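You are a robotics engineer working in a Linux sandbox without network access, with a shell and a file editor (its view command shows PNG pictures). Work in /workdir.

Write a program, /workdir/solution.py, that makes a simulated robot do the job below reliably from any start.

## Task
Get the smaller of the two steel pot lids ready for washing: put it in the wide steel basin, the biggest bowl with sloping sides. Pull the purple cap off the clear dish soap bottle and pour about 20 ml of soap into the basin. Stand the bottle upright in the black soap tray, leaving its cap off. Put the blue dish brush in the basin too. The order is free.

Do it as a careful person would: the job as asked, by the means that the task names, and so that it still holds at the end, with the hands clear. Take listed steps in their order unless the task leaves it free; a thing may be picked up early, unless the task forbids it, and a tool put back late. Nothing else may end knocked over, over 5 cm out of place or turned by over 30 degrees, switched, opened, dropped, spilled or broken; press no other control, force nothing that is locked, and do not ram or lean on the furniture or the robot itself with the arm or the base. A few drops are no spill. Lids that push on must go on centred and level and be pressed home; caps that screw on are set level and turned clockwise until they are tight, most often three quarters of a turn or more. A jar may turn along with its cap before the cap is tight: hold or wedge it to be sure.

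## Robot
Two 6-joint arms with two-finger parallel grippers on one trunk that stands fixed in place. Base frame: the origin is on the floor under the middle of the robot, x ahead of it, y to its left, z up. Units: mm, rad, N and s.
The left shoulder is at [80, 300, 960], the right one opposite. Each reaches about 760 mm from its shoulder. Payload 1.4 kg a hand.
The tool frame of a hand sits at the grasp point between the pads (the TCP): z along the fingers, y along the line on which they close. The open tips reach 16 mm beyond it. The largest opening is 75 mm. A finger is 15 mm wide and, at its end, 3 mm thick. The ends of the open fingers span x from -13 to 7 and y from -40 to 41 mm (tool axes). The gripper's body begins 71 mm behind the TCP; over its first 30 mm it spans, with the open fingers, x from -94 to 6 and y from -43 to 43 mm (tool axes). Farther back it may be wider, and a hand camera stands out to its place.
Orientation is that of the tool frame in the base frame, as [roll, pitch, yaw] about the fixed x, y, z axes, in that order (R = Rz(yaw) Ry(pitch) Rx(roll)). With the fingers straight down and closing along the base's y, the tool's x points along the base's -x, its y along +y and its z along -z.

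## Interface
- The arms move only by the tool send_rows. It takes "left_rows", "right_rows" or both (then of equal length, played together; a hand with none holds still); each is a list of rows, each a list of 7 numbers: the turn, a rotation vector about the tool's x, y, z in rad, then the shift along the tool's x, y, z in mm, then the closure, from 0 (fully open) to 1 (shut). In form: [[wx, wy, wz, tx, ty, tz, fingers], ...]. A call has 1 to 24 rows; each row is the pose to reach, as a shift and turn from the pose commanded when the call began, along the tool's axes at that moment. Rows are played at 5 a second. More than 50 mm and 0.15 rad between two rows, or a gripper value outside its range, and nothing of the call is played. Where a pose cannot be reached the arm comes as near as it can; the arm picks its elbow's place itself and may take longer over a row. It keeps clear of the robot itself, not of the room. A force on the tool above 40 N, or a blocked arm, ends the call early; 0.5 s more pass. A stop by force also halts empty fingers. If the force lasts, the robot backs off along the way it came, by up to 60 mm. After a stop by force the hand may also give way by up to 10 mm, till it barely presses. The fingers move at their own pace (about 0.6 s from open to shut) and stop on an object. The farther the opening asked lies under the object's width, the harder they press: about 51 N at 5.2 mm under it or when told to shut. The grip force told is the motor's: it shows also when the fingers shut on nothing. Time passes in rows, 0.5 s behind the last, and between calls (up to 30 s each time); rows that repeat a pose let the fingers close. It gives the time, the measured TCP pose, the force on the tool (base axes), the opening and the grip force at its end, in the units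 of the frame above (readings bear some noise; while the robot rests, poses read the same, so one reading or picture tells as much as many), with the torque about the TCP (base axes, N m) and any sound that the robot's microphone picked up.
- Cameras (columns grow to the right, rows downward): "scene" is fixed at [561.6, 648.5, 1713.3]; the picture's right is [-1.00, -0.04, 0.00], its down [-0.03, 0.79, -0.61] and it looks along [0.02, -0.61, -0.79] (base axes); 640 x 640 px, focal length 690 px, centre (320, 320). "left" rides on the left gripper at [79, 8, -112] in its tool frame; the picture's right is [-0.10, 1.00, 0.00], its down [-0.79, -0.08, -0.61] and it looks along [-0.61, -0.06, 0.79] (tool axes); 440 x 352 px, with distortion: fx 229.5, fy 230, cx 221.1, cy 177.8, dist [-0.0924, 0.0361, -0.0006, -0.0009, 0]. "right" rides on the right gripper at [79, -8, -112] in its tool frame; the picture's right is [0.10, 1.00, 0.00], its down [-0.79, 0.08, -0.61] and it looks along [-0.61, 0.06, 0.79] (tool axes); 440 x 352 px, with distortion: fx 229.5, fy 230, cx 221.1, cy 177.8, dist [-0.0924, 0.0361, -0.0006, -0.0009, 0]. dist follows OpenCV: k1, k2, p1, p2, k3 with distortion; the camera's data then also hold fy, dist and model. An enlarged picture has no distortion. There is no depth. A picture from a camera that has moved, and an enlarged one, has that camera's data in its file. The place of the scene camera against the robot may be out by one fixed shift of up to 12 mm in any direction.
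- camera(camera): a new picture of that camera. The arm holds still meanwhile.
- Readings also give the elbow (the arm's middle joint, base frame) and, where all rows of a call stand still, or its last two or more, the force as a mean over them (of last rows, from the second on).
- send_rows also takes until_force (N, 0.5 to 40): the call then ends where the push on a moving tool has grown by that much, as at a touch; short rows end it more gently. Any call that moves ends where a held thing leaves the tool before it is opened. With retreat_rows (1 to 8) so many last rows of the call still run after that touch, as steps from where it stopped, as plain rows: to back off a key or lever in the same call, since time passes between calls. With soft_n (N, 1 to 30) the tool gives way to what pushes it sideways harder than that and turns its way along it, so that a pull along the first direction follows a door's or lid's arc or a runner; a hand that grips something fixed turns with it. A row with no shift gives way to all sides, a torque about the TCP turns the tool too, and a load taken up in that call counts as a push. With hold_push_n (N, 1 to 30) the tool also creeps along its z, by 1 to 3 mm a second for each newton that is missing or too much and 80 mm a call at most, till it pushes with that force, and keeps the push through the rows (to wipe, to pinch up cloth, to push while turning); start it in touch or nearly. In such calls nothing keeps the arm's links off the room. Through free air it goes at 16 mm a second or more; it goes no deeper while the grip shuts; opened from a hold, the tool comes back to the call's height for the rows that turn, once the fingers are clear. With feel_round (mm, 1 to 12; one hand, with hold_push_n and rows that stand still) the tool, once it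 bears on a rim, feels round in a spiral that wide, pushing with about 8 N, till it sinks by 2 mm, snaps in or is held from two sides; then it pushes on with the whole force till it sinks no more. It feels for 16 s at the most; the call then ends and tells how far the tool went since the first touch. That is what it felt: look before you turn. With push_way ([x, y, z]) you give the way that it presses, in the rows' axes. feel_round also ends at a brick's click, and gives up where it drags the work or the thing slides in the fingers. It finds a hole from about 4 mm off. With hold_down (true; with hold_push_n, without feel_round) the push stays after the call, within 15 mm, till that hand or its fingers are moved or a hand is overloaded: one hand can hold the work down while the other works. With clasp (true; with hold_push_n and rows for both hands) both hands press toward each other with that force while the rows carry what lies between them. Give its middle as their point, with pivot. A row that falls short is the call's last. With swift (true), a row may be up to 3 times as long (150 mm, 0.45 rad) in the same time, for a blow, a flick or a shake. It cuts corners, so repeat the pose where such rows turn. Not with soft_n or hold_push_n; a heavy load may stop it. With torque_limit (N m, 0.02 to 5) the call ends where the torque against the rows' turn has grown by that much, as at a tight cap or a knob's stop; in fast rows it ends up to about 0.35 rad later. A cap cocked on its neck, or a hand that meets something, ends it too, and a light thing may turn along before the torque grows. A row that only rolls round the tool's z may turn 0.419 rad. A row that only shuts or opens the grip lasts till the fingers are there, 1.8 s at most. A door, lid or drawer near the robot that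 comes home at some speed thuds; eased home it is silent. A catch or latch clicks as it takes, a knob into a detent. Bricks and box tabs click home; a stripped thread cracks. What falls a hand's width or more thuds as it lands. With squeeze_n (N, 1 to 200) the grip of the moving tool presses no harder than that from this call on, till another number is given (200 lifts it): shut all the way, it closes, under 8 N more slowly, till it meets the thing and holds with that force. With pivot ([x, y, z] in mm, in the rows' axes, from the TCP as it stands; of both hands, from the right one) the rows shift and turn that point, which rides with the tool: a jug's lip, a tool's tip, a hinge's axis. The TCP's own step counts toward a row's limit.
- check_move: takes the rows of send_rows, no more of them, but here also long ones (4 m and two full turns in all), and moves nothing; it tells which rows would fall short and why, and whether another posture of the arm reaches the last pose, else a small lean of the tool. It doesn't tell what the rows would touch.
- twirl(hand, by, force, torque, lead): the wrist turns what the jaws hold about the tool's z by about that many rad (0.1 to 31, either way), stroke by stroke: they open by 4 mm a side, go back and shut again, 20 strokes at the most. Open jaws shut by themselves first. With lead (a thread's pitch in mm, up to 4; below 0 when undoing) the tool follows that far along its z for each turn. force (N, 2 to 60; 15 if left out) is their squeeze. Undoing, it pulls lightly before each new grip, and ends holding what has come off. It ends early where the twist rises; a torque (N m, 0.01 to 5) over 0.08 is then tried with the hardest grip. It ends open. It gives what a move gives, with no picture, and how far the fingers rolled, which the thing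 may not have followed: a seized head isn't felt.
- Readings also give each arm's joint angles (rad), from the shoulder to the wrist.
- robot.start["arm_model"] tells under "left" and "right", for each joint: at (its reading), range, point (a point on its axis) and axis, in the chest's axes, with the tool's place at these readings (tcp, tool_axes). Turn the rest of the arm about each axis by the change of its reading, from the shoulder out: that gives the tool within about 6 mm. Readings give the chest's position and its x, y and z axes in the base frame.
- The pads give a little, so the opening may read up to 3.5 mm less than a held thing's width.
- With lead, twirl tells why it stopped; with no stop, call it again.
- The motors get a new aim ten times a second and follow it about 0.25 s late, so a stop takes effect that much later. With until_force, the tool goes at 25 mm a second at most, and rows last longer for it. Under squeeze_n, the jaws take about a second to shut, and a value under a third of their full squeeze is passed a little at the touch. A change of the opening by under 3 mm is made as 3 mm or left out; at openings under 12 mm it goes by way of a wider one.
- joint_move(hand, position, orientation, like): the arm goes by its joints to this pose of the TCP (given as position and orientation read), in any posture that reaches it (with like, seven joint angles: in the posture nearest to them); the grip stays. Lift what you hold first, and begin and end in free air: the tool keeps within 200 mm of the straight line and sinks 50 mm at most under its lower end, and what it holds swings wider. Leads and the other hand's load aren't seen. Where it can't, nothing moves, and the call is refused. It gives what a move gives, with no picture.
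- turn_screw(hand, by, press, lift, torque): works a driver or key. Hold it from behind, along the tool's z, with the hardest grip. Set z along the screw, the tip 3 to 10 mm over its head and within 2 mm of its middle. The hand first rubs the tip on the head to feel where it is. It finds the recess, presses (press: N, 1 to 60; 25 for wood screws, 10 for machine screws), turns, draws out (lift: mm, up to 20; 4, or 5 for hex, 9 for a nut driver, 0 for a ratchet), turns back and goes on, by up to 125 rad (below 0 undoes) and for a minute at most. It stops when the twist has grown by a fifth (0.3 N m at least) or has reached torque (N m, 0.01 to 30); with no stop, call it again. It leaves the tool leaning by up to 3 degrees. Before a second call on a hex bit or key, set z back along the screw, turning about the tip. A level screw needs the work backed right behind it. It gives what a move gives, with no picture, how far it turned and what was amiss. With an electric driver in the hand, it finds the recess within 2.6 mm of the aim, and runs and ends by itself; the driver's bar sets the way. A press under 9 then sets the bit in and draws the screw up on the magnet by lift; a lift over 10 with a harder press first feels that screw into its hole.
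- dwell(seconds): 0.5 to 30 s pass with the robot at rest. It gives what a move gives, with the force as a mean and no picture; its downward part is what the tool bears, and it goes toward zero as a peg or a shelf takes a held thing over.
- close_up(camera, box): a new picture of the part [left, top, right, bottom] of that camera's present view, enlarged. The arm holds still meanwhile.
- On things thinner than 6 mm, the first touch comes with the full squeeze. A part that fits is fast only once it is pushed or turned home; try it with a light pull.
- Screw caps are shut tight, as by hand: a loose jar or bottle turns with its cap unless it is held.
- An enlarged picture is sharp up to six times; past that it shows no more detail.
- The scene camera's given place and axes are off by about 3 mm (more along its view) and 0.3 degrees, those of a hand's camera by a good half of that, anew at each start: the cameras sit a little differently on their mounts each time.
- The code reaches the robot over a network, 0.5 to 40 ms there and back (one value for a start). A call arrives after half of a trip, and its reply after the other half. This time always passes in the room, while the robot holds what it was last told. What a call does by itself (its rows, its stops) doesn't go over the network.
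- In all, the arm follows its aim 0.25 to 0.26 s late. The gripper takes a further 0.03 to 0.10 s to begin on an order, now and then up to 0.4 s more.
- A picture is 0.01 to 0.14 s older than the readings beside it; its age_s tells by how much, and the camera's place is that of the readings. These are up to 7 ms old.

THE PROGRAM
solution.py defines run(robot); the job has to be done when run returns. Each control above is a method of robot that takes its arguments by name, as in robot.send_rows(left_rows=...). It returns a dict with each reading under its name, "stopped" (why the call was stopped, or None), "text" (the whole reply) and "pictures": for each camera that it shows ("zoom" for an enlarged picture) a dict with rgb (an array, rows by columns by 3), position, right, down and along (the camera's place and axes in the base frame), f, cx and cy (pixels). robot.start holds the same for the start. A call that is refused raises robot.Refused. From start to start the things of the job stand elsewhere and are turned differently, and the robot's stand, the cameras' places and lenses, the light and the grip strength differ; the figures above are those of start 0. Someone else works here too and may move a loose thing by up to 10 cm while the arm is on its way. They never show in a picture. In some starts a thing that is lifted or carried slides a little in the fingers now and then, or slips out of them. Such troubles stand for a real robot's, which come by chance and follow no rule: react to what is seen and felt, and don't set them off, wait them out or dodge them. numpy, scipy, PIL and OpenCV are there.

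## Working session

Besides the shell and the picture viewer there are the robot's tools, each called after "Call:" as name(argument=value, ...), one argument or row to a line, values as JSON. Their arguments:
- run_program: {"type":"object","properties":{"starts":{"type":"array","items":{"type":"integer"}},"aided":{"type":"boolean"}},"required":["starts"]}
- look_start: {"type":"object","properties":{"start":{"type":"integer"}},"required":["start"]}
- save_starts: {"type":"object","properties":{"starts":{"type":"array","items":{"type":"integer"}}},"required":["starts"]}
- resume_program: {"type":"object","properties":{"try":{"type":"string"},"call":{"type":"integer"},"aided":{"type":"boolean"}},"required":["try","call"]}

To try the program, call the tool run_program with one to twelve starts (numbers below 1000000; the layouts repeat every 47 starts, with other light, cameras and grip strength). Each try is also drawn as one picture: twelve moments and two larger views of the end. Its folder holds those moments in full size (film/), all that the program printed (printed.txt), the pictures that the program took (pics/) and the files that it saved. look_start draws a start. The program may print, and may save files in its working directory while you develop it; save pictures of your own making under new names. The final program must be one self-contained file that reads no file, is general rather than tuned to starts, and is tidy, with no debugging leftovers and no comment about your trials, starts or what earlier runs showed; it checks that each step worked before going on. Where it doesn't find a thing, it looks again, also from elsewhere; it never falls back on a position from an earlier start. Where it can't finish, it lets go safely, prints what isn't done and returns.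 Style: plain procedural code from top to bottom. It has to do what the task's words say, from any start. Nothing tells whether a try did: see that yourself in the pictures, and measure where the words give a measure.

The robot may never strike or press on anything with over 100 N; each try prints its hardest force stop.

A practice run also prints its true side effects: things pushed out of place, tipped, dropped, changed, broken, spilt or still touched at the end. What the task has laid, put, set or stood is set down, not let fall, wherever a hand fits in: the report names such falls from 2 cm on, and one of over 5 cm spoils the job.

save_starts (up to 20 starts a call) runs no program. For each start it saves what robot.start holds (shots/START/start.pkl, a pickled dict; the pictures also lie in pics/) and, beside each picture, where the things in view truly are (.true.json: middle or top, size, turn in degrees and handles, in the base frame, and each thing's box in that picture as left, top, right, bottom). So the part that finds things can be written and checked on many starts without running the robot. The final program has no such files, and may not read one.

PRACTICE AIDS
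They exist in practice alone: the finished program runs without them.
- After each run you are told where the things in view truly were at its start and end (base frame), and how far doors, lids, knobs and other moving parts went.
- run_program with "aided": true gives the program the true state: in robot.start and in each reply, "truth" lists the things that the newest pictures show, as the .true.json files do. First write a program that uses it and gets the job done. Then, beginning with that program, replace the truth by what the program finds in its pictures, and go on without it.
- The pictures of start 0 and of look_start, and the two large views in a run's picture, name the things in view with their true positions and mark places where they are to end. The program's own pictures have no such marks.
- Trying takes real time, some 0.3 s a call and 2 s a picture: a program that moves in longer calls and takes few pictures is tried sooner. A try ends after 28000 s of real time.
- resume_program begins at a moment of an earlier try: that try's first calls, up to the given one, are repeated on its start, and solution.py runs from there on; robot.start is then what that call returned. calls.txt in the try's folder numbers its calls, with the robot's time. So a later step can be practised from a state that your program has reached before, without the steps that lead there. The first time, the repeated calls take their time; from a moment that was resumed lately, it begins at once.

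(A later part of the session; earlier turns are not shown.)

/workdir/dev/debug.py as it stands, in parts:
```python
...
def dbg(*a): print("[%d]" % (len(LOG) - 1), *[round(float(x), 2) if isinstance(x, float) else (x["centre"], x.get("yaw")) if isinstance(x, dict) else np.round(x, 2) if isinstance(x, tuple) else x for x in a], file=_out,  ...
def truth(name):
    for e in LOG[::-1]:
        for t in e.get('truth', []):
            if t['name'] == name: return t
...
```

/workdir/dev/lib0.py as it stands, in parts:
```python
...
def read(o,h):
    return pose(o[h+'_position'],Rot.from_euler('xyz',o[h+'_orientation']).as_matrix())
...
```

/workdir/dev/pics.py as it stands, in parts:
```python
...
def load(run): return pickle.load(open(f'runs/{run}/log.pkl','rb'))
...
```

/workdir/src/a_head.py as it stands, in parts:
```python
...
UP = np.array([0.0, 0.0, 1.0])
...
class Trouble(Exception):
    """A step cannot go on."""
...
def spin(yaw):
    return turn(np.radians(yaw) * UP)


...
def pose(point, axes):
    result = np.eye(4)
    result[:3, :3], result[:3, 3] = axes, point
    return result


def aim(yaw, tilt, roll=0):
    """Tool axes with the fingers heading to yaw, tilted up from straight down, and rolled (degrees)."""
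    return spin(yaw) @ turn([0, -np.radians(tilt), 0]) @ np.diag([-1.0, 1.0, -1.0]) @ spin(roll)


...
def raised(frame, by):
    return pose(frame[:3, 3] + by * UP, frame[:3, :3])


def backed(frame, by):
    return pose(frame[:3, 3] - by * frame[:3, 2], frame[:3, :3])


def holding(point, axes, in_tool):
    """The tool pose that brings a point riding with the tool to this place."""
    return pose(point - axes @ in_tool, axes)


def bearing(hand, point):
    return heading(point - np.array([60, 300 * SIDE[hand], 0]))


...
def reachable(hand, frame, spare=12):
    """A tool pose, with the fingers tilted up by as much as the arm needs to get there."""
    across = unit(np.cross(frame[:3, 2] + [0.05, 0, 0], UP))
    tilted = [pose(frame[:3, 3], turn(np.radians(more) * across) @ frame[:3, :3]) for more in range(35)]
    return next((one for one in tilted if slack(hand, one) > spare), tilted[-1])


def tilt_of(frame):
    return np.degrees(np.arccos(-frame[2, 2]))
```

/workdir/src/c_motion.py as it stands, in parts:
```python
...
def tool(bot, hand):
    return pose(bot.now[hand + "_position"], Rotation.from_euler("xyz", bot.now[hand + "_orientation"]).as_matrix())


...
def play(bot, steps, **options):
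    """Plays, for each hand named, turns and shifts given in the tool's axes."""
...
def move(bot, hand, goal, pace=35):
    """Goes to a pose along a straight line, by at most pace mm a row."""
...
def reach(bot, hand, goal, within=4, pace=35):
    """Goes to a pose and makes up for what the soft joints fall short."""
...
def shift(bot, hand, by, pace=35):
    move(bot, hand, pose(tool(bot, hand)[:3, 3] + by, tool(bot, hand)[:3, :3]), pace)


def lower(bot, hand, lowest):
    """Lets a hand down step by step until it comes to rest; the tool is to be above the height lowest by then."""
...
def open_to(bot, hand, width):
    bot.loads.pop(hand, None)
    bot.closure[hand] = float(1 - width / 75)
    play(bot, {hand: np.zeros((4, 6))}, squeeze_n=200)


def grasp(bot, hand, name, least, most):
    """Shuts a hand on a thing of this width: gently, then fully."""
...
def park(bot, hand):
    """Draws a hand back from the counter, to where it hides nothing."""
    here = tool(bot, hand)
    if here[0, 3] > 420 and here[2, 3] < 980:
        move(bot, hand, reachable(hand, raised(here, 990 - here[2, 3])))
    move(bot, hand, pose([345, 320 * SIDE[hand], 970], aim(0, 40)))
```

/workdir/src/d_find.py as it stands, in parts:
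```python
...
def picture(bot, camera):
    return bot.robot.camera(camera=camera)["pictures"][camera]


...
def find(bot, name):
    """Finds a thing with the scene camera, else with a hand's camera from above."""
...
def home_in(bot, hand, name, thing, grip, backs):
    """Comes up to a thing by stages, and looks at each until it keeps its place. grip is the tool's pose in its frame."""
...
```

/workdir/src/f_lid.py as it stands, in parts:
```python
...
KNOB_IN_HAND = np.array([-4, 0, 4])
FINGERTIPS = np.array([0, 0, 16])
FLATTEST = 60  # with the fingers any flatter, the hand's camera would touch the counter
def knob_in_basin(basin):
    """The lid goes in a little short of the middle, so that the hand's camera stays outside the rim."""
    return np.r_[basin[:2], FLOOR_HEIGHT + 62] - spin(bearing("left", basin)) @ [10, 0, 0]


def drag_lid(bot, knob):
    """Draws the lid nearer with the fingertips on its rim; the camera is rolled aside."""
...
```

```bash
cd /workdir; cat src/e_bottle.py src/f_lid.py src/g_brush.py; cat dev/debug.py dev/x4.py dev/mk.sh
```

```text
# ---------------------------------------------------------------- the bottle

BOTTLE_TILT = 72
CAP_OVER_HAND, MOUTH_OVER_HAND = np.array([[7, 0, 58], [7, 0, 67]]) @ aim(0, BOTTLE_TILT)
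CAP_IN_HAND = np.array([2, 0, 4])


def take_bottle(bot):
    """Grips the bottle under its shoulder with the right hand, and lifts it clear of the basin."""
    basin, seen = find(bot, "basin").at, find(bot, "cap").at
    reach(bot, "right", pose(seen + [-150, -10, 15], aim(5, 45)), 12)
    cap = sight(bot, "right", CAP + COLLAR, purple, seen, 20, 45)
    lengthwise = bottle_turn(bot, cap)
    yaw = wrap(lengthwise - 10, 90) + 10
    across = abs(wrap(lengthwise - yaw, 180)) > 45
    axes = aim(np.clip(yaw, -22, 40), BOTTLE_TILT)
    open_to(bot, "right", 75 if across else 62)
    for back in (85, 40):
        reach(bot, "right", backed(holding(cap, axes, CAP_OVER_HAND), back), 5, 25)
        cap = sight(bot, "right", CAP + COLLAR, purple, cap, 20, 22)
    reach(bot, "right", holding(cap, axes, CAP_OVER_HAND), 3, 12)
    width = shut(bot, "right", 30)
    dbg("bottle width", width)
    if not 37 < width < 66:
        raise Trouble("the bottle is not in the hand")
    grip = tool(bot, "right")
    bottle = SimpleNamespace(width=shut(bot, "right", 200), height=grip[2, 3], offset=(cap - seen) * [1, 1, 0])
    move(bot, "right", raised(grip, 50), 15)
    move(bot, "right", pose(grip[:3, 3] + 20 * unit((cap - basin) * [1, 1, 0]) + [-50, 0, 125], axes), 25)
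    return bottle


def pull_cap(bot):
    """The left hand pulls the cap off the bottle, which the right hand holds in front of the trunk."""
    move(bot, "right", pose([440, -60, 1075], aim(45, BOTTLE_TILT)))
    reach(bot, "right", pose([440, -20, 990], aim(80, BOTTLE_TILT)), 6)
    cap, axes = to_base(tool(bot, "right"), CAP_OVER_HAND), aim(-80, 62)
    open_to(bot, "left", 41)
    for back, span in ((100, 45), (40, 20)):
        reach(bot, "left", backed(holding(cap, axes, CAP_IN_HAND), back), 5)
        cap = sight(bot, "left", CAP + COLLAR, purple, cap, 20, span)
    steady = tool(bot, "right")
    reach(bot, "left", holding(cap, axes, CAP_IN_HAND), 2.5, 12)
    dbg("pushed", miss(bot, "right", steady))
    width = shut(bot, "left", 200)
    dbg("cap width", width)
    picture(bot, "left")
    if not 22 < width < 30:
        raise Trouble("the cap is not in the hand")
    apart = tool(bot, "left")[2, 3] - tool(bot, "right")[2, 3]
    for _ in range(6):
        rows = {hand + "_rows": [[0, 0, 0, *map(float, SIDE[hand] * k * 5 * UP @ tool(bot, hand)[:3, :3]), 1] for k in (1, 2, 3)]
                for hand in SIDE}
        bot.now = bot.robot.send_rows(**rows)
        dbg("pull", tool(bot, "left")[2, 3] - tool(bot, "right")[2, 3] - apart, opening(bot, "left"), opening(bot, "right"), bot.now["left_wrist_force"])
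        if tool(bot, "left")[2, 3] - tool(bot, "right")[2, 3] > apart + 45:
            break
    move(bot, "left", backed(raised(tool(bot, "left"), 10), 90))


def lower(bot, hand, floor):
    """Lets a hand down until what it holds has come to rest, near the tool height floor."""
    goal = tool(bot, hand)
    goal[2, 3] = floor + 15
    reach(bot, hand, goal, 4, 15)
    sunk = []
    while tool(bot, hand)[2, 3] > floor - 25 and (len(sunk) < 3 or sum(sunk[-2:]) > 4):
        before = tool(bot, hand)[2, 3]
        shift(bot, hand, -7 * UP, 3)
        sunk.append(before - tool(bot, hand)[2, 3])
    dbg("lower", tool(bot, hand)[2, 3] - floor, np.array(sunk))
    return tool(bot, hand)[2, 3] - floor


def put_cap_down(bot):
    """Stands the cap on the counter beside the basin, as near to the robot as the brush's head lies."""
    basin, brush = find(bot, "basin").at, find(bot, "brush").at
    spot = np.array([brush[0] + 15, basin[1] + 140, COUNTER + 12])
    goal = holding(spot, aim(0, 62), CAP_IN_HAND)
    move(bot, "left", pose([450, spot[1], 1030], aim(0, 62)))
    reach(bot, "left", raised(goal, 60), 6)
    lower(bot, "left", goal[2, 3] + 8)
    open_to(bot, "left", 50)
    move(bot, "left", raised(backed(tool(bot, "left"), 60), 30), 20)


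def pour(bot):
    """Tips the bottle over the basin, a little at a time, while the left hand's camera measures the puddle."""
    basin = find(bot, "basin").at
    ahead = bearing("left", basin)
    place = basin + spin(ahead) @ [-130, 10, 185]
    open_to(bot, "left", 0)
    move(bot, "left", pose(place + [-60, 40, 0], aim(ahead, 60)))
    reach(bot, "left", pose(place, aim(ahead, 55, 108)), 12)
    rim = sight_basin(picture(bot, "left"), basin)
    yaw = bearing("right", basin) - 12
    mouth = np.r_[basin[:2], RIM_HEIGHT + 75] + spin(yaw) @ [0, -25, 0]
    while slack("right", holding(mouth, aim(yaw, 90, -105), MOUTH_OVER_HAND)) < 8:
        mouth -= spin(yaw + 12) @ [3, 0, 0]
    dbg("mouth", mouth - basin)
    here = tool(bot, "right")
    move(bot, "right", raised(here, 1085 - here[2, 3]))
    upright = pose(np.r_[mouth[:2], 1090] + spin(yaw) @ [-110, -70, 0], aim(yaw, BOTTLE_TILT))
    half = holding(mouth + spin(yaw) @ [-25, -15, 60], aim(yaw, 90, -60), MOUTH_OVER_HAND)
    move(bot, "right", backed(upright, -25))
    reach(bot, "right", upright)
    bot.robot.dwell(seconds=10)
    bot.robot.close_up(camera="right", box=[140, 0, 300, 128])
    for tipped in (99, 102, 105, 108):
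        move(bot, "right", half, 25)
        reach(bot, "right", holding(mouth + 22 * UP, aim(yaw, 90, -80), MOUTH_OVER_HAND), 5, 15)
        play(bot, "right", [[0, 0, -np.radians(tipped - 80) * min(k / 4, 1), 0, 0, 0] for k in range(1, 9)], pivot=[-44, 0, 0])
        v = []
        for wait in (1, 2, 4, 0):
            v.append(puddle(close_up(bot, "left", rim - 86 * UP, 115), rim))
            if wait: bot.robot.dwell(seconds=wait)
        picture(bot, "right")
        dbg("pour", tipped, float(np.degrees(np.arccos(tool(bot, "right")[2, :3] @ unit(MOUTH_OVER_HAND)))), np.array(v), (truth("dish soap bottle") or {}).get("tilt"))
        move(bot, "right", half)
        reach(bot, "right", upright)
        bot.robot.close_up(camera="right", box=[140, 0, 300, 128])
        bot.robot.dwell(seconds=15)
        bot.robot.close_up(camera="right", box=[140, 0, 300, 128])
        dbg("poured", puddle(close_up(bot, "left", rim - 86 * UP, 115), rim))
    move(bot, "left", pose(place + [-60, 40, 0], aim(ahead, 60)))
    park(bot, "left")


def stand_bottle(bot, bottle):
    """Stands the bottle on the tray's bare floor, beside the pad."""
    move(bot, "right", pose([350, -150, 1050], aim(20, BOTTLE_TILT)))
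    tray = find(bot, "tray")
    spot = tray.at + bottle.offset
    goal = holding(spot, aim(tray.yaw + 35, BOTTLE_TILT), CAP_OVER_HAND)
    goal[2, 3] = bottle.height + 3
    move(bot, "right", raised(goal, 90))
    reach(bot, "right", raised(goal, 50), 4, 20)
    lower(bot, "right", goal[2, 3])
    open_to(bot, "right", 75)
    move(bot, "right", backed(tool(bot, "right"), 60), 15)
    picture(bot, "right")
    park(bot, "right")


# ---------------------------------------------------------------- the lid

KNOB_IN_HAND = np.array([-4, 0, 4])
FINGERTIPS = np.array([0, 0, 16])
FLATTEST = 60  # with the fingers any flatter, the hand's camera would touch the counter


def knob_in_basin(basin):
    """The lid goes in a little short of the middle, so that the hand's camera stays outside the rim."""
    return np.r_[basin[:2], FLOOR_HEIGHT + 62] - spin(bearing("left", basin)) @ [10, 0, 0]


def drag_lid(bot, knob):
    """Draws the lid nearer with the fingertips on its rim; the camera is rolled aside."""
    yaw = bearing("left", knob)
    rim = knob + spin(yaw) @ [-55, 0, -34]
    touch = holding(rim, reachable("left", pose(rim, aim(yaw, 48, 70)))[:3, :3], FINGERTIPS)
    open_to(bot, "left", 0)
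    reach(bot, "left", reachable("left", raised(touch, 50)), 6)
    reach(bot, "left", raised(touch, 22), 4, 15)
    picture(bot, "left"); picture(bot, "scene")
    lower(bot, "left", touch[2, 3] - 35)
    picture(bot, "left"); picture(bot, "scene")
    for _ in range(2):
        axes = tool(bot, "left")[:3, :3]
        back = spin(yaw) @ [-4, 0, 0] @ axes
        play(bot, {"left": [[0, 0, 0, *(k * back)] for k in range(1, 13)]}, hold_push_n=6, push_way=list(map(float, -UP @ axes)))
        picture(bot, "scene")
        dbg("drag", tool(bot, "left")[:3, 3], bot.now["left_wrist_force"], truth("small steel lid"))
    shift(bot, "left", 70 * UP)
    park(bot, "left")


def take_lid(bot, basin):
    """Grips the lid by its knob and lifts it. Returns the grip's tilt, and the hand's offset from the scene camera."""
    into_basin = reachable("left", pose(knob_in_basin(basin), aim(bearing("left", basin), 40)))
    for _ in range(3):
        seen = find(bot, "lid").at
        knob = pose(seen, spin(bearing("left", seen)))
        grip = holding(np.zeros(3), aim(0, 50), KNOB_IN_HAND)
        open_to(bot, "left", 75)
        knob = home_in(bot, "left", "lid", knob, grip, (120, 75))
        tilt = tilt_of(reachable("left", knob @ grip))
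        dbg("tilt", tilt, tilt_of(into_basin), truth("small steel lid"))
        if tilt < FLATTEST:
            break
        drag_lid(bot, knob[:3, 3])
    else:
        raise Trouble("the lid is out of reach")
    tilt = min(max(tilt + 1, tilt_of(into_basin) + 6), FLATTEST)
    knob = home_in(bot, "left", "lid", knob, holding(np.zeros(3), aim(0, tilt), KNOB_IN_HAND), (35, 0))
    picture(bot, "left")
    grip = grasp(bot, "left", "lid", 33, 42)
    move(bot, "left", raised(backed(grip, 15), 60), 10)
    move(bot, "left", raised(backed(grip, 40), 105), 20)
    picture(bot, "left")
    return tilt, np.clip(knob[:3, 3] - seen, -12, 12)


def put_lid(bot, basin, tilt, offset):
    for _ in range(3):
        yaw, knob = bearing("left", basin), knob_in_basin(basin) + offset
        over = reachable("left", holding(knob + spin(yaw) @ [-10, 0, 105], aim(yaw, tilt), KNOB_IN_HAND))
        reach(bot, "left", over, 6, 25)
        before, basin = basin, check_basin(bot, basin)
        if gap(before, basin) < 8:
            break
    dbg("hover", tilt_of(over) - tilt, truth("small steel lid"), truth("steel basin"))
    reach(bot, "left", reachable("left", holding(knob + 18 * UP, aim(yaw, tilt - 7), KNOB_IN_HAND)), 6, 12)
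    lower(bot, "left", knob[2] - 40)
    picture(bot, "scene"); picture(bot, "left")
    dbg("down", truth("small steel lid"), (truth("small steel lid") or {}).get("tilt"), truth("steel basin"))
    open_to(bot, "left", 70)
    move(bot, "left", over, 15)
    park(bot, "left")
    picture(bot, "scene")
    dbg("left", truth("small steel lid"), (truth("small steel lid") or {}).get("tilt"), truth("steel basin"))


def lid_to_basin(bot):
    basin = find(bot, "basin").at
    put_lid(bot, basin, *take_lid(bot, basin))


# ---------------------------------------------------------------- the brush

BRUSH_IN_HAND = np.array([-4, 0, 1])
BRUSH_PITCH = 21


def take_brush(bot):
    """Grips the brush by its neck with the right hand and lifts it. Returns its pose in the tool's frame."""
    seen = find(bot, "brush")
    brush = pose(seen.at, spin(seen.yaw))
    tilt = tilt_of(reachable("right", brush @ pose(GRIP_ON_NECK, aim(0, 43)))) + 2
    open_to(bot, "right", 62)
    brush = home_in(bot, "right", "brush", brush, holding(GRIP_ON_NECK, aim(0, tilt), BRUSH_IN_HAND), (130, 75, 35, 0))
    picture(bot, "right")
    grip = grasp(bot, "right", "brush", 10, 28)
    move(bot, "right", raised(backed(grip, 15), 60), 10)
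    move(bot, "right", raised(backed(grip, 60), 110), 20)
    picture(bot, "right")
    return np.linalg.inv(grip) @ brush


def pass_brush(bot, in_right, tilt):
    """The left hand takes the brush by its handle, so that the head points away from it. Returns its pose in that hand."""
    for place, yaw in (([470, -140, 1015], 45), ([430, -105, 995], 85), ([430, -105, 945], 90)):
        move(bot, "right", pose(place, spin(yaw)) @ np.linalg.inv(in_right), 25)
    handle = tool(bot, "right") @ in_right @ pose(GRIP_ON_HANDLE, np.eye(3))
    grip = holding(np.zeros(3), aim(180, tilt), BRUSH_IN_HAND)
    open_to(bot, "left", 65)
    handle = home_in(bot, "left", "handle", handle, grip, (110, 70, 30))
    reach(bot, "left", handle @ grip, 3, 12)
    picture(bot, "left"); picture(bot, "scene")
    in_left = np.linalg.inv(grasp(bot, "left", "brush", 17, 32)) @ handle @ pose(-GRIP_ON_HANDLE, np.eye(3))
    open_to(bot, "right", 70)
    move(bot, "right", backed(tool(bot, "right"), 90), 20)
    park(bot, "right")
    shift(bot, "left", 65 * UP, 20)
    picture(bot, "left"); picture(bot, "scene")
    return in_left


def brush_in_basin(basin):
    """The head lies on the far side of the lid, and the handle passes the knob and rests on the near rim."""
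    yaw = bearing("left", basin)
    return pose(np.r_[basin[:2], FLOOR_HEIGHT + 38] + spin(yaw) @ [48, 32, 0], spin(yaw + 180) @ turn([0, -np.radians(BRUSH_PITCH), 0]))


def put_brush(bot, basin, in_left):
    for _ in range(3):
        laid = brush_in_basin(basin)
        level = pose(laid[:3, 3] + 115 * UP, spin(heading(laid[:3, 0])))
        over = reachable("left", level @ np.linalg.inv(in_left))
        reach(bot, "left", over, 8, 25)
        before, basin = basin, check_basin(bot, basin)
        if gap(before, basin) < 8:
            break
    dbg("hover", truth("dish brush"), truth("steel basin"))
    goal = laid @ np.linalg.inv(in_left)
    reach(bot, "left", reachable("left", raised(goal, 28)), 6, 12)
    lower(bot, "left", goal[2, 3] - 40)
    picture(bot, "scene"); picture(bot, "left")
    dbg("down", truth("dish brush"), (truth("dish brush") or {}).get("tilt"), truth("steel basin"))
    open_to(bot, "left", 60)
    move(bot, "left", raised(backed(tool(bot, "left"), 45), 45), 15)
    park(bot, "left")
    picture(bot, "scene")
    dbg("left", truth("dish brush"), (truth("dish brush") or {}).get("tilt"), truth("steel basin"))


def brush_to_basin(bot):
    basin = find(bot, "basin").at
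    over_rim = to_base(raised(brush_in_basin(basin), 28), GRIP_ON_HANDLE)
    tilt = tilt_of(reachable("left", pose(over_rim, aim(bearing("left", basin), 35)))) + BRUSH_PITCH
    dbg("brush tilt", tilt)
    put_brush(bot, basin, pass_brush(bot, take_brush(bot), min(tilt, 64)))


# ---- development only: records every call
import pickle, traceback, time as _time
np.set_printoptions(precision=1, suppress=True, linewidth=200)
LOG = []
class Spy:
    def __init__(s, robot):
        s.r = robot; s.start = robot.start; s.Refused = robot.Refused; s.n = 0; s.now = robot.start
        if len(s.start.get('pictures', {})) < 3:
            s.start = dict(s.start); s.start.update({k: v for k, v in robot.dwell(seconds=0.5).items() if k != 'pictures'})
            s.start['pictures'] = {c: robot.camera(camera=c)['pictures'][c] for c in ('scene', 'left', 'right')}
            s.now = s.start
        LOG.append(dict(s.start, _call='start', _n=0))
    def __getattr__(s, name):
        def call(**kw):
            o = getattr(s.r, name)(**kw); s.n += 1
            if 'left_position' in o: s.now = o
            e = {k: v for k, v in s.now.items() if k not in ('pictures', 'text', 'truth')}
            e.update(o); e.update(_call=name, _kw=kw, _n=s.n, _from=[f.name for f in traceback.extract_stack()[:-1]][-5:])
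            LOG.append(e)
            if o.get('stopped'): print('  [%d] STOP %s' % (s.n, o['stopped']))
            return o
        return call
_out = open("dbg.txt", "w")
def dbg(*a): print("[%d]" % (len(LOG) - 1), *[round(float(x), 2) if isinstance(x, float) else (x["centre"], x.get("yaw")) if isinstance(x, dict) else np.round(x, 2) if isinstance(x, tuple) else x for x in a], file=_out, flush=True)
def truth(name):
    for e in LOG[::-1]:
        for t in e.get('truth', []):
            if t['name'] == name: return t
_run = run
def run(robot):
    try: _run(Spy(robot))
    except Exception: print(traceback.format_exc()[-900:])
    finally: pickle.dump(LOG, open('log.pkl', 'wb'))


def run(robot):
    bot = SimpleNamespace(robot=robot, now=robot.start, closure={"left": 0.0, "right": 0.0}, loads={})
    bot.first = {hand: tool(bot, hand) for hand in SIDE}
    for hand in SIDE: park(bot, hand)
    lid_to_basin(bot)
#!/bin/sh
# usage: dev/mk.sh [extra files]  -> solution.py (development build with the recorder)
cd /workdir; cat src/a_head.py src/b_vision.py src/c_motion.py "$@" dev/debug.py > solution.py; python3 -m py_compile solution.py
```

```bash
cd /workdir; cat src_old1/d_find.py; cat dev/t13.py; cat dev/rep.py dev/calls.py dev/v.py dev/pics.py
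```

```text
# ---------------------------------------------------------------- looking for things

SPOTTERS = {"basin": (spot_basin, 0.42), "cap": (spot_cap, 0.55), "lid": (spot_lid, 0.42), "brush": (spot_brush, 0.52),
            "tray": (spot_tray, 0.4)}


def find(bot, name):
    """Finds a thing with the scene camera."""
    spot, least = SPOTTERS[name]
    found = spot(picture(bot, "scene"))
    dbg("find", name, found.at, found.yaw, found.fit)
    if found.fit < least:
        raise Trouble(f"the {name} is not to be seen")
    return found


def sight(bot, hand, shape, tint, guess, size, span):
    """Finds a thing of this size with a hand's camera, within span of the guess; its outline tells how far it is."""
    pic = close_up(bot, hand, guess, size + span)
    play = np.clip(1.2 * span / np.linalg.norm(guess - pic["position"]), 0.08, 0.2)
    rough, _ = match(pic, shape, tint, guess, span, size / 20, 1 + play * np.linspace(-1, 1, 5), band=4)
    place, fit = match(pic, shape, tint, rough, 4, size / 45, np.linspace(0.92, 1.08, 7), band=5)
    dbg("sight", place, place - guess, fit)
    if fit < 0.45:
        raise Trouble("a thing is not where it was")
    return place


def bottle_turn(bot, cap):
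    """The heading of the bottle's long side, from the outline of the soap in it."""
    foot = cap - (CAP_HEIGHT - COUNTER) * UP
    pic = close_up(bot, "right", foot + 20 * UP, 60)

    def fit(yaw, fill):
        soap = loft([ring(29, 19, 0, 2.7), ring(31.5, 21, 3, 2.7), ring(31.5, 21, fill, 2.7)])
        return match(pic, turned(soap, spin(yaw)), purple, foot, 25, 1, (0.94, 0.98, 1.02, 1.06), band=4)[1], yaw, fill

    _, yaw, fill = max(fit(yaw, fill) for yaw in range(-90, 90, 15) for fill in (14, 21, 30, 42))
    best = max(fit(yaw + more, fill * factor) for more in (-8, -4, 0, 4, 8) for factor in (0.85, 1, 1.15))
    dbg("turn", best, truth("dish soap bottle"))
    return best[1]


def sight_basin(pic, guess):
    """The middle of the basin's rim as a hand's camera sees it from above; its size tells how far it is."""
    tries = []
    for z in RIM_HEIGHT + np.arange(-30, 31, 6):
        grid = level_grid([guess[:2] - 70, guess[:2] + 70], z, 2.5)
        tries += peaks(roundness(pic, grid, [RIM_RADIUS]), grid, 1, 0)
    at, fit = max(tries, key=lambda found: found[1])
    dbg("basin", at, at - guess, fit)
    if fit < 0.4:
        raise Trouble("the basin is not where it was")
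    return at


def puddle(pic, rim):
    """The soap on the basin's floor in ml, from the area that it covers."""
    grid = level_grid([rim[:2] - 90, rim[:2] + 90], rim[2] - (RIM_HEIGHT - FLOOR_HEIGHT), 1)
    wet = (np.nan_to_num(purple(sample(pic, grid, 1))) > 0.4) & (gap(grid, rim) < 86)
    return wet.sum() * 2.4 / 1000
import sys;sys.path.insert(0,'dev')
from pics import *
exec(open('src/a_head.py').read());exec(open('src/b_vision.py').read())
np.set_printoptions(precision=1,suppress=True,linewidth=200)
ims=[]
BT=72
for r in ['016_start0','016_start11','016_start22','016_start35']:
    L=load(r)
    P=[p for p in pics(L) if p['zoom'] and p['cam']=='right' and 'pour' in p['e']['_from']]
    out=[]
    for p in P:
        e=p['e'];T=pose(e['right_position'],Rotation.from_euler('xyz',e['right_orientation']).as_matrix())
        B=T[:3,:3]@aim(0,BT).T
        far=7+(20 if '11' in r else 30)
        y,z=np.meshgrid(np.arange(-40,40,.25),np.arange(-50,-100,-.25))
        G=np.dstack([np.full(y.shape,far),y,z])@B.T+T[:3,3]
        c=sample(p,G,.25)
        ims.append(np.nan_to_num(np.exp(c)-8).clip(0,255).astype('uint8'))
        s=(c[...,0]+c[...,2])/2-c[...,1]
        prof=np.nanmedian(s[:,130:190],1);prof=np.where(np.isfinite(prof),prof,np.nan)
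        d=np.nan_to_num(np.convolve(prof,np.r_[np.ones(8),-np.ones(8)]/8,'same'))
        d[:10]=0;d[-10:]=0
        out.append((z[d.argmax(),0],d.max()))
    out=np.array(out);print(r,out[:,0],(out[0,0]-out[:,0])*2.1,np.round(out[:,1]*100))
mont([ims[9*k+i] for k in range(4) for i in (0,2,4,6,8)],'view/a.png',5,260,0.7)
import sys,glob,re
for f in sorted(glob.glob(f'runs/{sys.argv[1]}*/dbg.txt')):
    print(f);print(''.join(l for l in open(f) if len(sys.argv)<3 or re.search(sys.argv[2],l)))
import sys;sys.path.insert(0,'dev')
from pics import *
import numpy as np
exec(open('src/a_head.py').read())
np.set_printoptions(precision=0,suppress=True,linewidth=200)
L=load(sys.argv[1]);h=sys.argv[4]
for e in L[int(sys.argv[2]):int(sys.argv[3])]:
    R=Rotation.from_euler('xyz',e[h+'_orientation']).as_matrix();z=R[:,2]
    kw=e.get('_kw',{})
    print(e['_n'],'%.1f'%e['time_s'],e['_call'][:6],'/'.join(e.get('_from',[])[-4:-1]),[k[0]+str(len(v)) for k,v in kw.items() if k.endswith('_rows')],np.array(e[h+'_position']),'yaw %.0f tilt %.0f'%(heading(z),np.degrees(np.arccos(-z[2]))),'w',e[h+'_gripper_width'],'g',e[h+'_gripper_force'],'F',np.array(e[h+'_wrist_force']),(e.get('stopped') or '')[:60])
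import sys;sys.path.insert(0,'dev')
from pics import *
# usage: v.py cols size gamma run:n,n,n run:...
ims=[]
for a in sys.argv[4:]:
    r,ns=a.split(':')
    for n in ns.split(','):
        f=glob.glob(f'runs/{r}/pics/{int(n):03d}_*.png') or glob.glob(f'runs/{r}/pics/*.png')[:0]
        ims+=f
mont(ims,'view/a.png',int(sys.argv[1]),int(sys.argv[2]) or None,float(sys.argv[3]))
import pickle,sys,glob
sys.path.insert(0,'dev')
from mont import mont
def load(run): return pickle.load(open(f'runs/{run}/log.pkl','rb'))
def pics(L):
    out=[]
    for e in L[1:]:
        for k,p in e.get('pictures',{}).items():
            p=dict(p);p['e']=e;p['cam']=e['_kw'].get('camera');p['zoom']=k=='zoom';out.append(p)
    return out
```

```bash
cd /workdir; ls runs | tail -12; python3 dev/rep.py 022 '.' | cut -c1-220 | head -80
```

```text
019_start1
019_start13
019_start17
019_start26
019_start4
019_start7
020_start33
020_start43
021_start33
021_start43
022_start13
022_start43
runs/022_start13/dbg.txt
[3] find basin [740.  58. 951.] 0 0.88
[4] find lid [809.6 330.6 908. ] 0 0.7967085
[7] sight lid [785.2 329.7 866.5] [-24.4  -0.9 -41.5] 0 0.52
[9] sight lid [811.5 331.4 901.7] [26.2  1.7 35.2] 0 0.62
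[12] sight lid [800.  330.7 893.9] [-11.5  -0.7  -7.7] 0 0.52
[14] sight lid [804.4 331.7 893.3] [ 4.4  1.  -0.7] 0 0.62
[14] tilt 74.0 65.99 ([810.0, 334.0, 887.0], -105.0)
[29] lower 32.85 [ 7.5  6.8  6.6  4.5 -0.3  0.6]
[33] drag [715.5 327.8 857.8] [3.0, 0.7, 4.8] ([809.0, 335.0, 887.0], -105.0)
[35] drag [680.1 325.2 855.2] [8.6, 1.2, 3.9] ([809.0, 335.0, 887.0], -105.0)
[39] find lid [807.9 331.1 908. ] 0 0.7838157
[42] sight lid [781.3 330.3 858.5] [-26.5  -0.7 -49.5] 0 0.53
[44] sight lid [811.4 332.  898.1] [30.1  1.6 39.6] 0 0.61
[46] sight lid [780.9 330.2 868.7] [-30.4  -1.8 -29.4] 0 0.53
[48] sight lid [805.3 332.4 888.9] [24.3  2.2 20.2] 0 0.59
[50] sight lid [790.6 333.9 865.9] [-14.7   1.5 -23. ] 0 0.59
[54] sight lid [811.4 336.5 893.8] [20.8  2.7 27.9] 0 0.57
[56] sight lid [817.9 336.4 915.9] [ 6.6 -0.2 22.1] 0 0.66
[58] sight lid [809.2 334.3 868.6] [ -8.7  -2.1 -47.3] 0 0.49
[58] tilt 75.0 65.99 ([809.0, 335.0, 887.0], -105.0)
[69] lower 59.05 [0.  0.6 0.7]
[73] drag [723.6 330.6 863.6] [7.2, 1.3, 4.2] ([808.0, 335.0, 887.0], -106.0)

runs/022_start43/dbg.txt
[3] find basin [692. 114. 951.] 0 0.87
[4] find lid [782.2 381.7 908. ] 0 0.74571437
[7] sight lid [751.3 369.3 868.1] [-30.9 -12.4 -39.9] 0 0.56
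[10] sight lid [771.3 368.2 885.4] [20.  -1.1 17.3] 0 0.63
[13] sight lid [766.7 368.6 889.2] [-4.6  0.3  3.8] 0 0.61
[15] sight lid [771.7 371.5 888.8] [ 4.9  2.9 -0.4] 0 0.62
[15] tilt 63.0 49.0 ([780.0, 374.0, 887.0], 159.0)
[27] lower 34.18 [8.1 6.8 3.9 0.4 1.4]
[31] drag [689.1 362.3 861.3] [6.8, 1.0, 3.7] ([772.0, 374.0, 887.0], 159.0)
[33] drag [647.3 356.6 852.9] [8.4, 1.5, 4.0] ([772.0, 374.0, 887.0], 159.0)
[37] find lid [774.4 381.1 908. ] 0 0.7407305
[40] sight lid [780.7 372.7 876.1] [  6.3  -8.4 -31.9] 0 0.56
[42] sight lid [762.5 368.4 888.6] [-18.2  -4.3  12.5] 0 0.61
[45] sight lid [765.7 368.5 891.3] [3.3 0.1 2.7] 0 0.62
[45] tilt 61.0 49.0 ([772.0, 374.0, 887.0], 159.0)
[57] lower 32.01 [8.2 7.3 5.2 0.9 0.9]
[61] drag [678.2 361.2 855.2] [5.0, 0.6, 3.8] ([769.0, 374.0, 887.0], 158.0)
[63] drag [642.9 355.8 852.4] [8.3, 1.7, 4.1] ([769.0, 374.0, 887.0], 158.0)
[67] find lid [771.3 381.1 908. ] 0 0.7548443
[70] sight lid [777.  371.5 872.7] [  5.7  -9.6 -35.3] 0 0.56
[72] sight lid [758.2 368.1 888.9] [-18.8  -3.4  16.2] 0 0.6
[75] sight lid [753.9 367.9 890.4] [-4.3 -0.2  1.5] 0 0.61
[78] sight lid [761.1 368.7 889.4] [ 7.2  0.8 -0.9] 0 0.62
[78] tilt 59.0 49.0 ([769.0, 374.0, 887.0], 158.0)
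[82] short left 7.97
[83] sight lid [778.5 370.6 888.4] [17.4  1.9 -1. ] 0 0.77
[86] sight lid [776.2 370.7 889. ] [-2.3  0.1  0.6] 0 0.77
[91] sight lid [791.1 372.3 893.1] [14.9  1.6  4.1] 0 0.71
[95] short left 13.2
[96] sight lid [787.  373.3 891.6] [-4.2  1.  -1.5] 0 0.75
[98] grasp lid 0.0
```

```bash
cd /workdir; cat dev/mont.py; ls runs/022_start13/pics | head -40; python3 - <<'E'
import json
t=json.load(open('shots/13/pics/000_scene.true.json'))
for x in (t if isinstance(t,list) else t.get('things',t)): print(x)
E
```

```text
import sys
from PIL import Image, ImageDraw
import numpy as np
def mont(files,out,cols=3,size=None,gamma=1.0):
    ims=[Image.open(f).convert('RGB') if isinstance(f,str) else Image.fromarray(f) for f in files]
    if size: ims=[i.resize((size,int(size*i.height/i.width)),Image.LANCZOS) for i in ims]
    w=max(i.width for i in ims);h=max(i.height for i in ims)
    rows=(len(ims)+cols-1)//cols
    m=Image.new('RGB',(w*cols,h*rows))
    for k,i in enumerate(ims):
        if gamma!=1: i=Image.fromarray((255*(np.array(i)/255.)**gamma).astype('uint8'))
        if isinstance(files[k],str): ImageDraw.Draw(i).text((3,3),'/'.join(files[k].split('/')[-3:]),fill=(255,255,0))
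        m.paste(i,((k%cols)*w,(k//cols)*h))
    m.save(out)
if __name__=='__main__':
    mont(sys.argv[5:],sys.argv[1],int(sys.argv[2]),int(sys.argv[3]) or None,float(sys.argv[4]))
000_left.json
000_left.png
000_right.json
000_right.png
000_scene.json
000_scene.png
003_scene.json
003_scene.png
004_scene.json
004_scene.png
007_zoom.json
007_zoom.png
010_zoom.json
010_zoom.png
013_zoom.json
013_zoom.png
015_zoom.json
015_zoom.png
024_left.json
024_left.png
025_scene.json
025_scene.png
033_left.json
033_left.png
034_scene.json
034_scene.png
036_scene.json
036_scene.png
038_scene.json
038_scene.png
043_scene.json
043_scene.png
046_zoom.json
046_zoom.png
049_zoom.json
049_zoom.png
051_zoom.json
051_zoom.png
053_zoom.json
053_zoom.png
{'name': 'small steel lid', 'centre': [810.0, 334.0, 887.0], 'size': [166.0, 166.0, 53.0], 'yaw': -105.0, 'tilt': 0, 'foot_top_z': [860.0, 913.0], 'handles': [[810.0, 334.0, 906.0]], 'box': [120, 442, 245, 547]}
{'name': 'steel basin', 'centre': [740.0, 60.0, 905.0], 'size': [260.0, 253.0, 91.0], 'yaw': -180.0, 'tilt': 0, 'foot_top_z': [860.0, 951.0], 'box': [231, 285, 406, 419]}
{'name': 'dish soap bottle', 'centre': [700.0, -120.0, 942.0], 'size': [63.0, 42.0, 164.0], 'yaw': 180.0, 'tilt': 0, 'foot_top_z': [860.0, 1024.0], 'box': [368, 254, 407, 324]}
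{'name': 'black soap tray', 'top': [720.0, -320.0, 863.0], 'size': [200.0, 120.0], 'yaw': 180.0}
{'name': 'dish brush', 'centre': [720.0, -180.0, 880.0], 'size': [250.0, 50.0, 39.0], 'yaw': -180.0, 'tilt': 0, 'foot_top_z': [860.0, 899.0], 'handles': [[785.0, -179.0, 873.0]], 'box': [323, 273, 454, 321]}
{'name': 'soap tray', 'centre': [725.0, -319.0, 877.0], 'size': [318.0, 203.0, 34.0], 'yaw': 180.0, 'tilt': 0, 'foot_top_z': [860.0, 894.0], 'box': [341, 208, 501, 285]}
{'name': 'scouring pad', 'centre': [746.0, -329.0, 870.0], 'corners': [[781.0, -376.0, 870.0], [786.0, -286.0, 870.0], [711.0, -282.0, 870.0], [706.0, -372.0, 870.0]], 'top_z': 876.0, 'box': [375, 230, 429, 267]}
{'name': 'bottle cap', 'centre': [700.0, -120.0, 1015.0], 'size': [27.0, 27.0, 24.0], 'yaw': 180.0, 'tilt': 0, 'foot_top_z': [1003.0, 1027.0], 'box': [382, 236, 399, 258]}
```

View /workdir/shots/13/pics/000_scene.png

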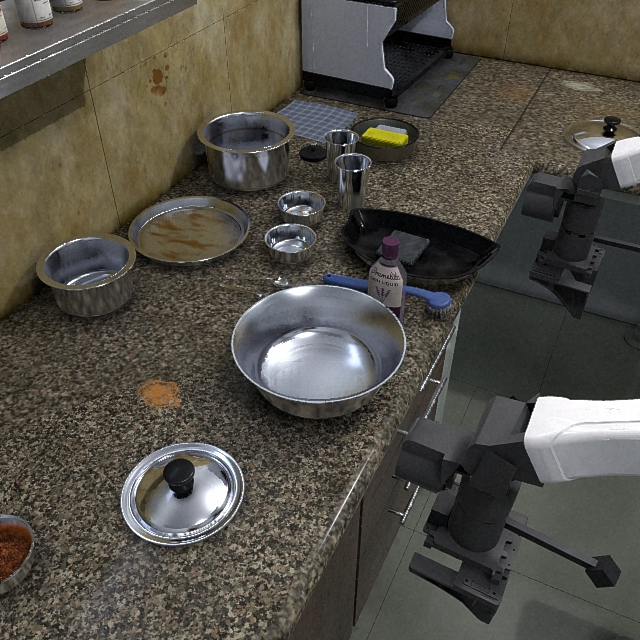

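```bash
cd /workdir; python3 - <<'E'
s=open('src/f_lid.py').read()
a=s.index('def drag_lid'); b=s.index('def put_lid')
s=s[:a]+'''def drag_lid(bot, knob):
    """Draws the lid nearer with the fingertips on top of its knob; the camera is rolled aside, clear of the counter."""
    open_to(bot, "left", 0)
    knob = home_in(bot, "left", "lid", knob, holding(26 * UP, aim(0, 55, 65), FINGERTIPS), (110, 55, 25))
    touch = holding(knob[:3, 3] + 6 * UP, reachable("left", knob @ pose(20 * UP, aim(0, 55, 65)))[:3, :3], FINGERTIPS)
    reach(bot, "left", raised(touch, 20), 4, 12)
    picture(bot, "left"); picture(bot, "scene")
    lower(bot, "left", touch[2, 3] - 25)
    picture(bot, "left"); picture(bot, "scene")
    dbg("touch", tilt_of(touch), tool(bot, "left")[:3, 3] - touch[:3, 3], truth("small steel lid"))
    axes = tool(bot, "left")[:3, :3]
    back = -4 * knob[:3, 0] @ axes
    play(bot, {"left": [[0, 0, 0, *(k * back)] for k in range(1, 23)]}, hold_push_n=5, push_way=list(map(float, -UP @ axes)))
    picture(bot, "scene"); picture(bot, "left")
    dbg("drag", tool(bot, "left")[:3, 3] - touch[:3, 3], bot.now["left_wrist_force"], truth("small steel lid"))
    shift(bot, "left", [-20, 0, 50], 15)
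    park(bot, "left")


def take_lid(bot, basin):
    """Grips the lid by its knob and lifts it. Returns the grip's tilt, and the hand's offset from the scene camera."""
    for _ in range(4):
        seen = find(bot, "lid").at
        knob = pose(seen, spin(bearing("left", seen)))
        tilt = tilt_of(reachable("left", knob @ holding(np.zeros(3), aim(0, 45), KNOB_IN_HAND)))
        dbg("tilt", tilt, truth("small steel lid"))
        if tilt < FLATTEST - 4:
            break
        drag_lid(bot, knob)
    else:
        raise Trouble("the lid is out of reach")
    into_basin = reachable("left", pose(knob_in_basin(basin), aim(bearing("left", basin), 40)))
    tilt = min(max(tilt + 3, tilt_of(into_basin) + 6), FLATTEST)
    open_to(bot, "left", 75)
    knob = home_in(bot, "left", "lid", knob, holding(np.zeros(3), aim(0, tilt), KNOB_IN_HAND), (120, 70, 30, 0))
    picture(bot, "left")
    grip = grasp(bot, "left", "lid", 33, 42)
    move(bot, "left", raised(backed(grip, 15), 60), 10)
    move(bot, "left", raised(backed(grip, 40), 105), 20)
    picture(bot, "left")
    return tilt, np.clip(knob[:3, 3] - seen, -12, 12)


'''+s[b:]
s=s.replace('FINGERTIPS = np.array([0, 0, 16])','FINGERTIPS = np.array([3, 0, 16])')
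open('src/f_lid.py','w').write(s)
E
dev/mk.sh src/d_find.py src/f_lid.py src/g_brush.py dev/x4.py
python3 - <<'E'
import json,numpy as np
exec(open('/workdir/src/a_head.py').read())
out=[]
for s in range(47):
    t=json.load(open(f'/workdir/shots/{s}/pics/000_scene.true.json'))
    t=t if isinstance(t,list) else t['things']
    l=[x for x in t if x['name']=='small steel lid']
    if not l: out.append((s,None));continue
    c=np.r_[l[0]['centre'][:2],908]
    k=pose(c,spin(bearing('left',c)))
    out.append((s,int(round(tilt_of(reachable('left',k@holding(np.zeros(3),aim(0,45),np.array([-4,0,4]))))))))
print([o for o in out if o[1] is None or o[1]>45])
E
```

```text
[(3, 65), (4, 54), (5, 52), (7, 51), (8, 48), (12, 72), (13, 77), (15, 59), (16, 56), (17, 55), (20, 65), (23, 63), (25, 67), (27, 48), (28, 47), (30, 51), (37, 69), (38, 46), (43, 66)]
```

Call:
run_program(
  starts=[13,43],
  aided=true,
)

```text
start 13: the program ran to its end; ended at 94 s after 99 calls; force stops 0; side effects: none; picture: runs/023_start13/film.png
truly, at the start (base frame, mm): small steel lid middle [810.0, 334.0, 887.0], turned -105.0 degrees; steel basin middle [740.0, 60.0, 905.0], turned -180.0 degrees; dish soap bottle middle [700.0, -120.0, 942.0], turned 180.0 degrees; black soap tray top [720.0, -320.0, 863.0], turned 180.0 degrees; dish brush middle [720.0, -180.0, 880.0], turned -180.0 degrees; soap tray middle [725.0, -319.0, 877.0], turned 180.0 degrees; scouring pad middle [746.0, -329.0, 870.0]; bottle cap middle [700.0, -120.0, 1015.0], turned 180.0 degrees
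truly, at the end (base frame, mm): small steel lid middle [727.0, 335.0, 887.0], turned -104.0 degrees; steel basin middle [740.0, 60.0, 905.0], turned -180.0 degrees; dish soap bottle middle [700.0, -120.0, 942.0], turned 180.0 degrees; black soap tray top [720.0, -320.0, 863.0], turned 180.0 degrees; dish brush middle [720.0, -180.0, 880.0], turned -180.0 degrees; lentil bowl middle [950.0, 525.0, 880.0], turned 180.0 degrees; soap tray middle [725.0, -319.0, 877.0], turned 180.0 degrees; bottle cap middle [700.0, -120.0, 1015.0], turned 180.0 degrees; scouring pad middle [746.0, -329.0, 870.0]
truly, parts that move: right low cupboard door turns from 0 (shut) to 108 (open) degrees: 0 at the start, 0 to 0 on the way, 0 at the end
  [99] STOP stopped in row 22 (left hand): the arm was blocked (hand on something outside); the commanded pose is now the measured one
ne 729, in run
    try: _run(Spy(robot))
         ~~~~^^^^^^^^^^^^
  File "solution.py", line 696, in run
    lid_to_basin(bot)
    ~~~~~~~~~~~~^^^^^
  File "solution.py", line 613, in lid_to_basin
    put_lid(bot, basin, *take_lid(bot, basin))
                         ~~~~~~~~^^^^^^^^^^^^
  File "solution.py", line 576, in take_lid
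    drag_lid(bot, knob)
    ~~~~~~~~^^^^^^^^^^^
  File "solution.py", line 560, in drag_lid
    play(bot, {"left": [[0, 0, 0, *(k * back)] for k in range(1, 23)]}, hold_push_n=5, push_way=list(map(float, -UP @ axes)))
    ~~~~^^^^^^^^^^^^^^^^^^^^^^^^^^^^^^^^^^^^^^^^^^^^^^^^^^^^^^^^^^^^^^^^^^^^^^^^^^^^^^^^^^^^^^^^^^^^^^^^^^^^^^^^^^^^^^^^^^^^^
  File "solution.py", line 384, in play
    raise Trouble(bot.now["stopped"])
<run_path>.Trouble: stopped in row 22 (left hand): the arm was blocked (hand on something outside); the commanded pose is now the measured one

start 43: the program ran to its end; ended at 103 s after 100 calls; force stops 0; side effects: none; picture: runs/023_start43/film.png
truly, at the start (base frame, mm): small steel lid middle [780.0, 374.0, 887.0], turned 159.0 degrees; steel basin middle [690.0, 110.0, 905.0], turned -180.0 degrees; dish soap bottle middle [720.0, -70.0, 942.0], turned -178.0 degrees; black soap tray top [670.0, -270.0, 863.0], turned 180.0 degrees; dish brush middle [670.0, -130.0, 880.0], turned -180.0 degrees; soap tray middle [675.0, -269.0, 877.0], turned 180.0 degrees; scouring pad middle [696.0, -279.0, 870.0]; bottle cap middle [720.0, -70.0, 1015.0], turned -178.0 degrees
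truly, at the end (base frame, mm): small steel lid middle [689.0, 105.0, 895.0], turned 137.0 degrees; steel basin middle [691.0, 109.0, 905.0], turned -180.0 degrees; dish soap bottle middle [720.0, -70.0, 942.0], turned -178.0 degrees; black soap tray top [670.0, -270.0, 863.0], turned 180.0 degrees; dish brush middle [670.0, -130.0, 880.0], turned -180.0 degrees; soap tray middle [675.0, -269.0, 877.0], turned 180.0 degrees; scouring pad middle [696.0, -279.0, 870.0]
truly, parts that move: kettle switch turns from 0 (shut) to 14 (open) degrees: 0 at the start, 0 to 0 on the way, 0 at the end; right low cupboard door turns from 0 (shut) to 108 (open) degrees: 0 at the start, 0 to 0 on the way, 0 at the end; top drawer slides from 0 (shut) to 515 (open) mm: -0 at the start, -0 to -0 on the way, -0 at the end; second drawer slides from 0 (shut) to 515 (open) mm: 0 at the start, 0 to 0 on the way, 0 at the end
```

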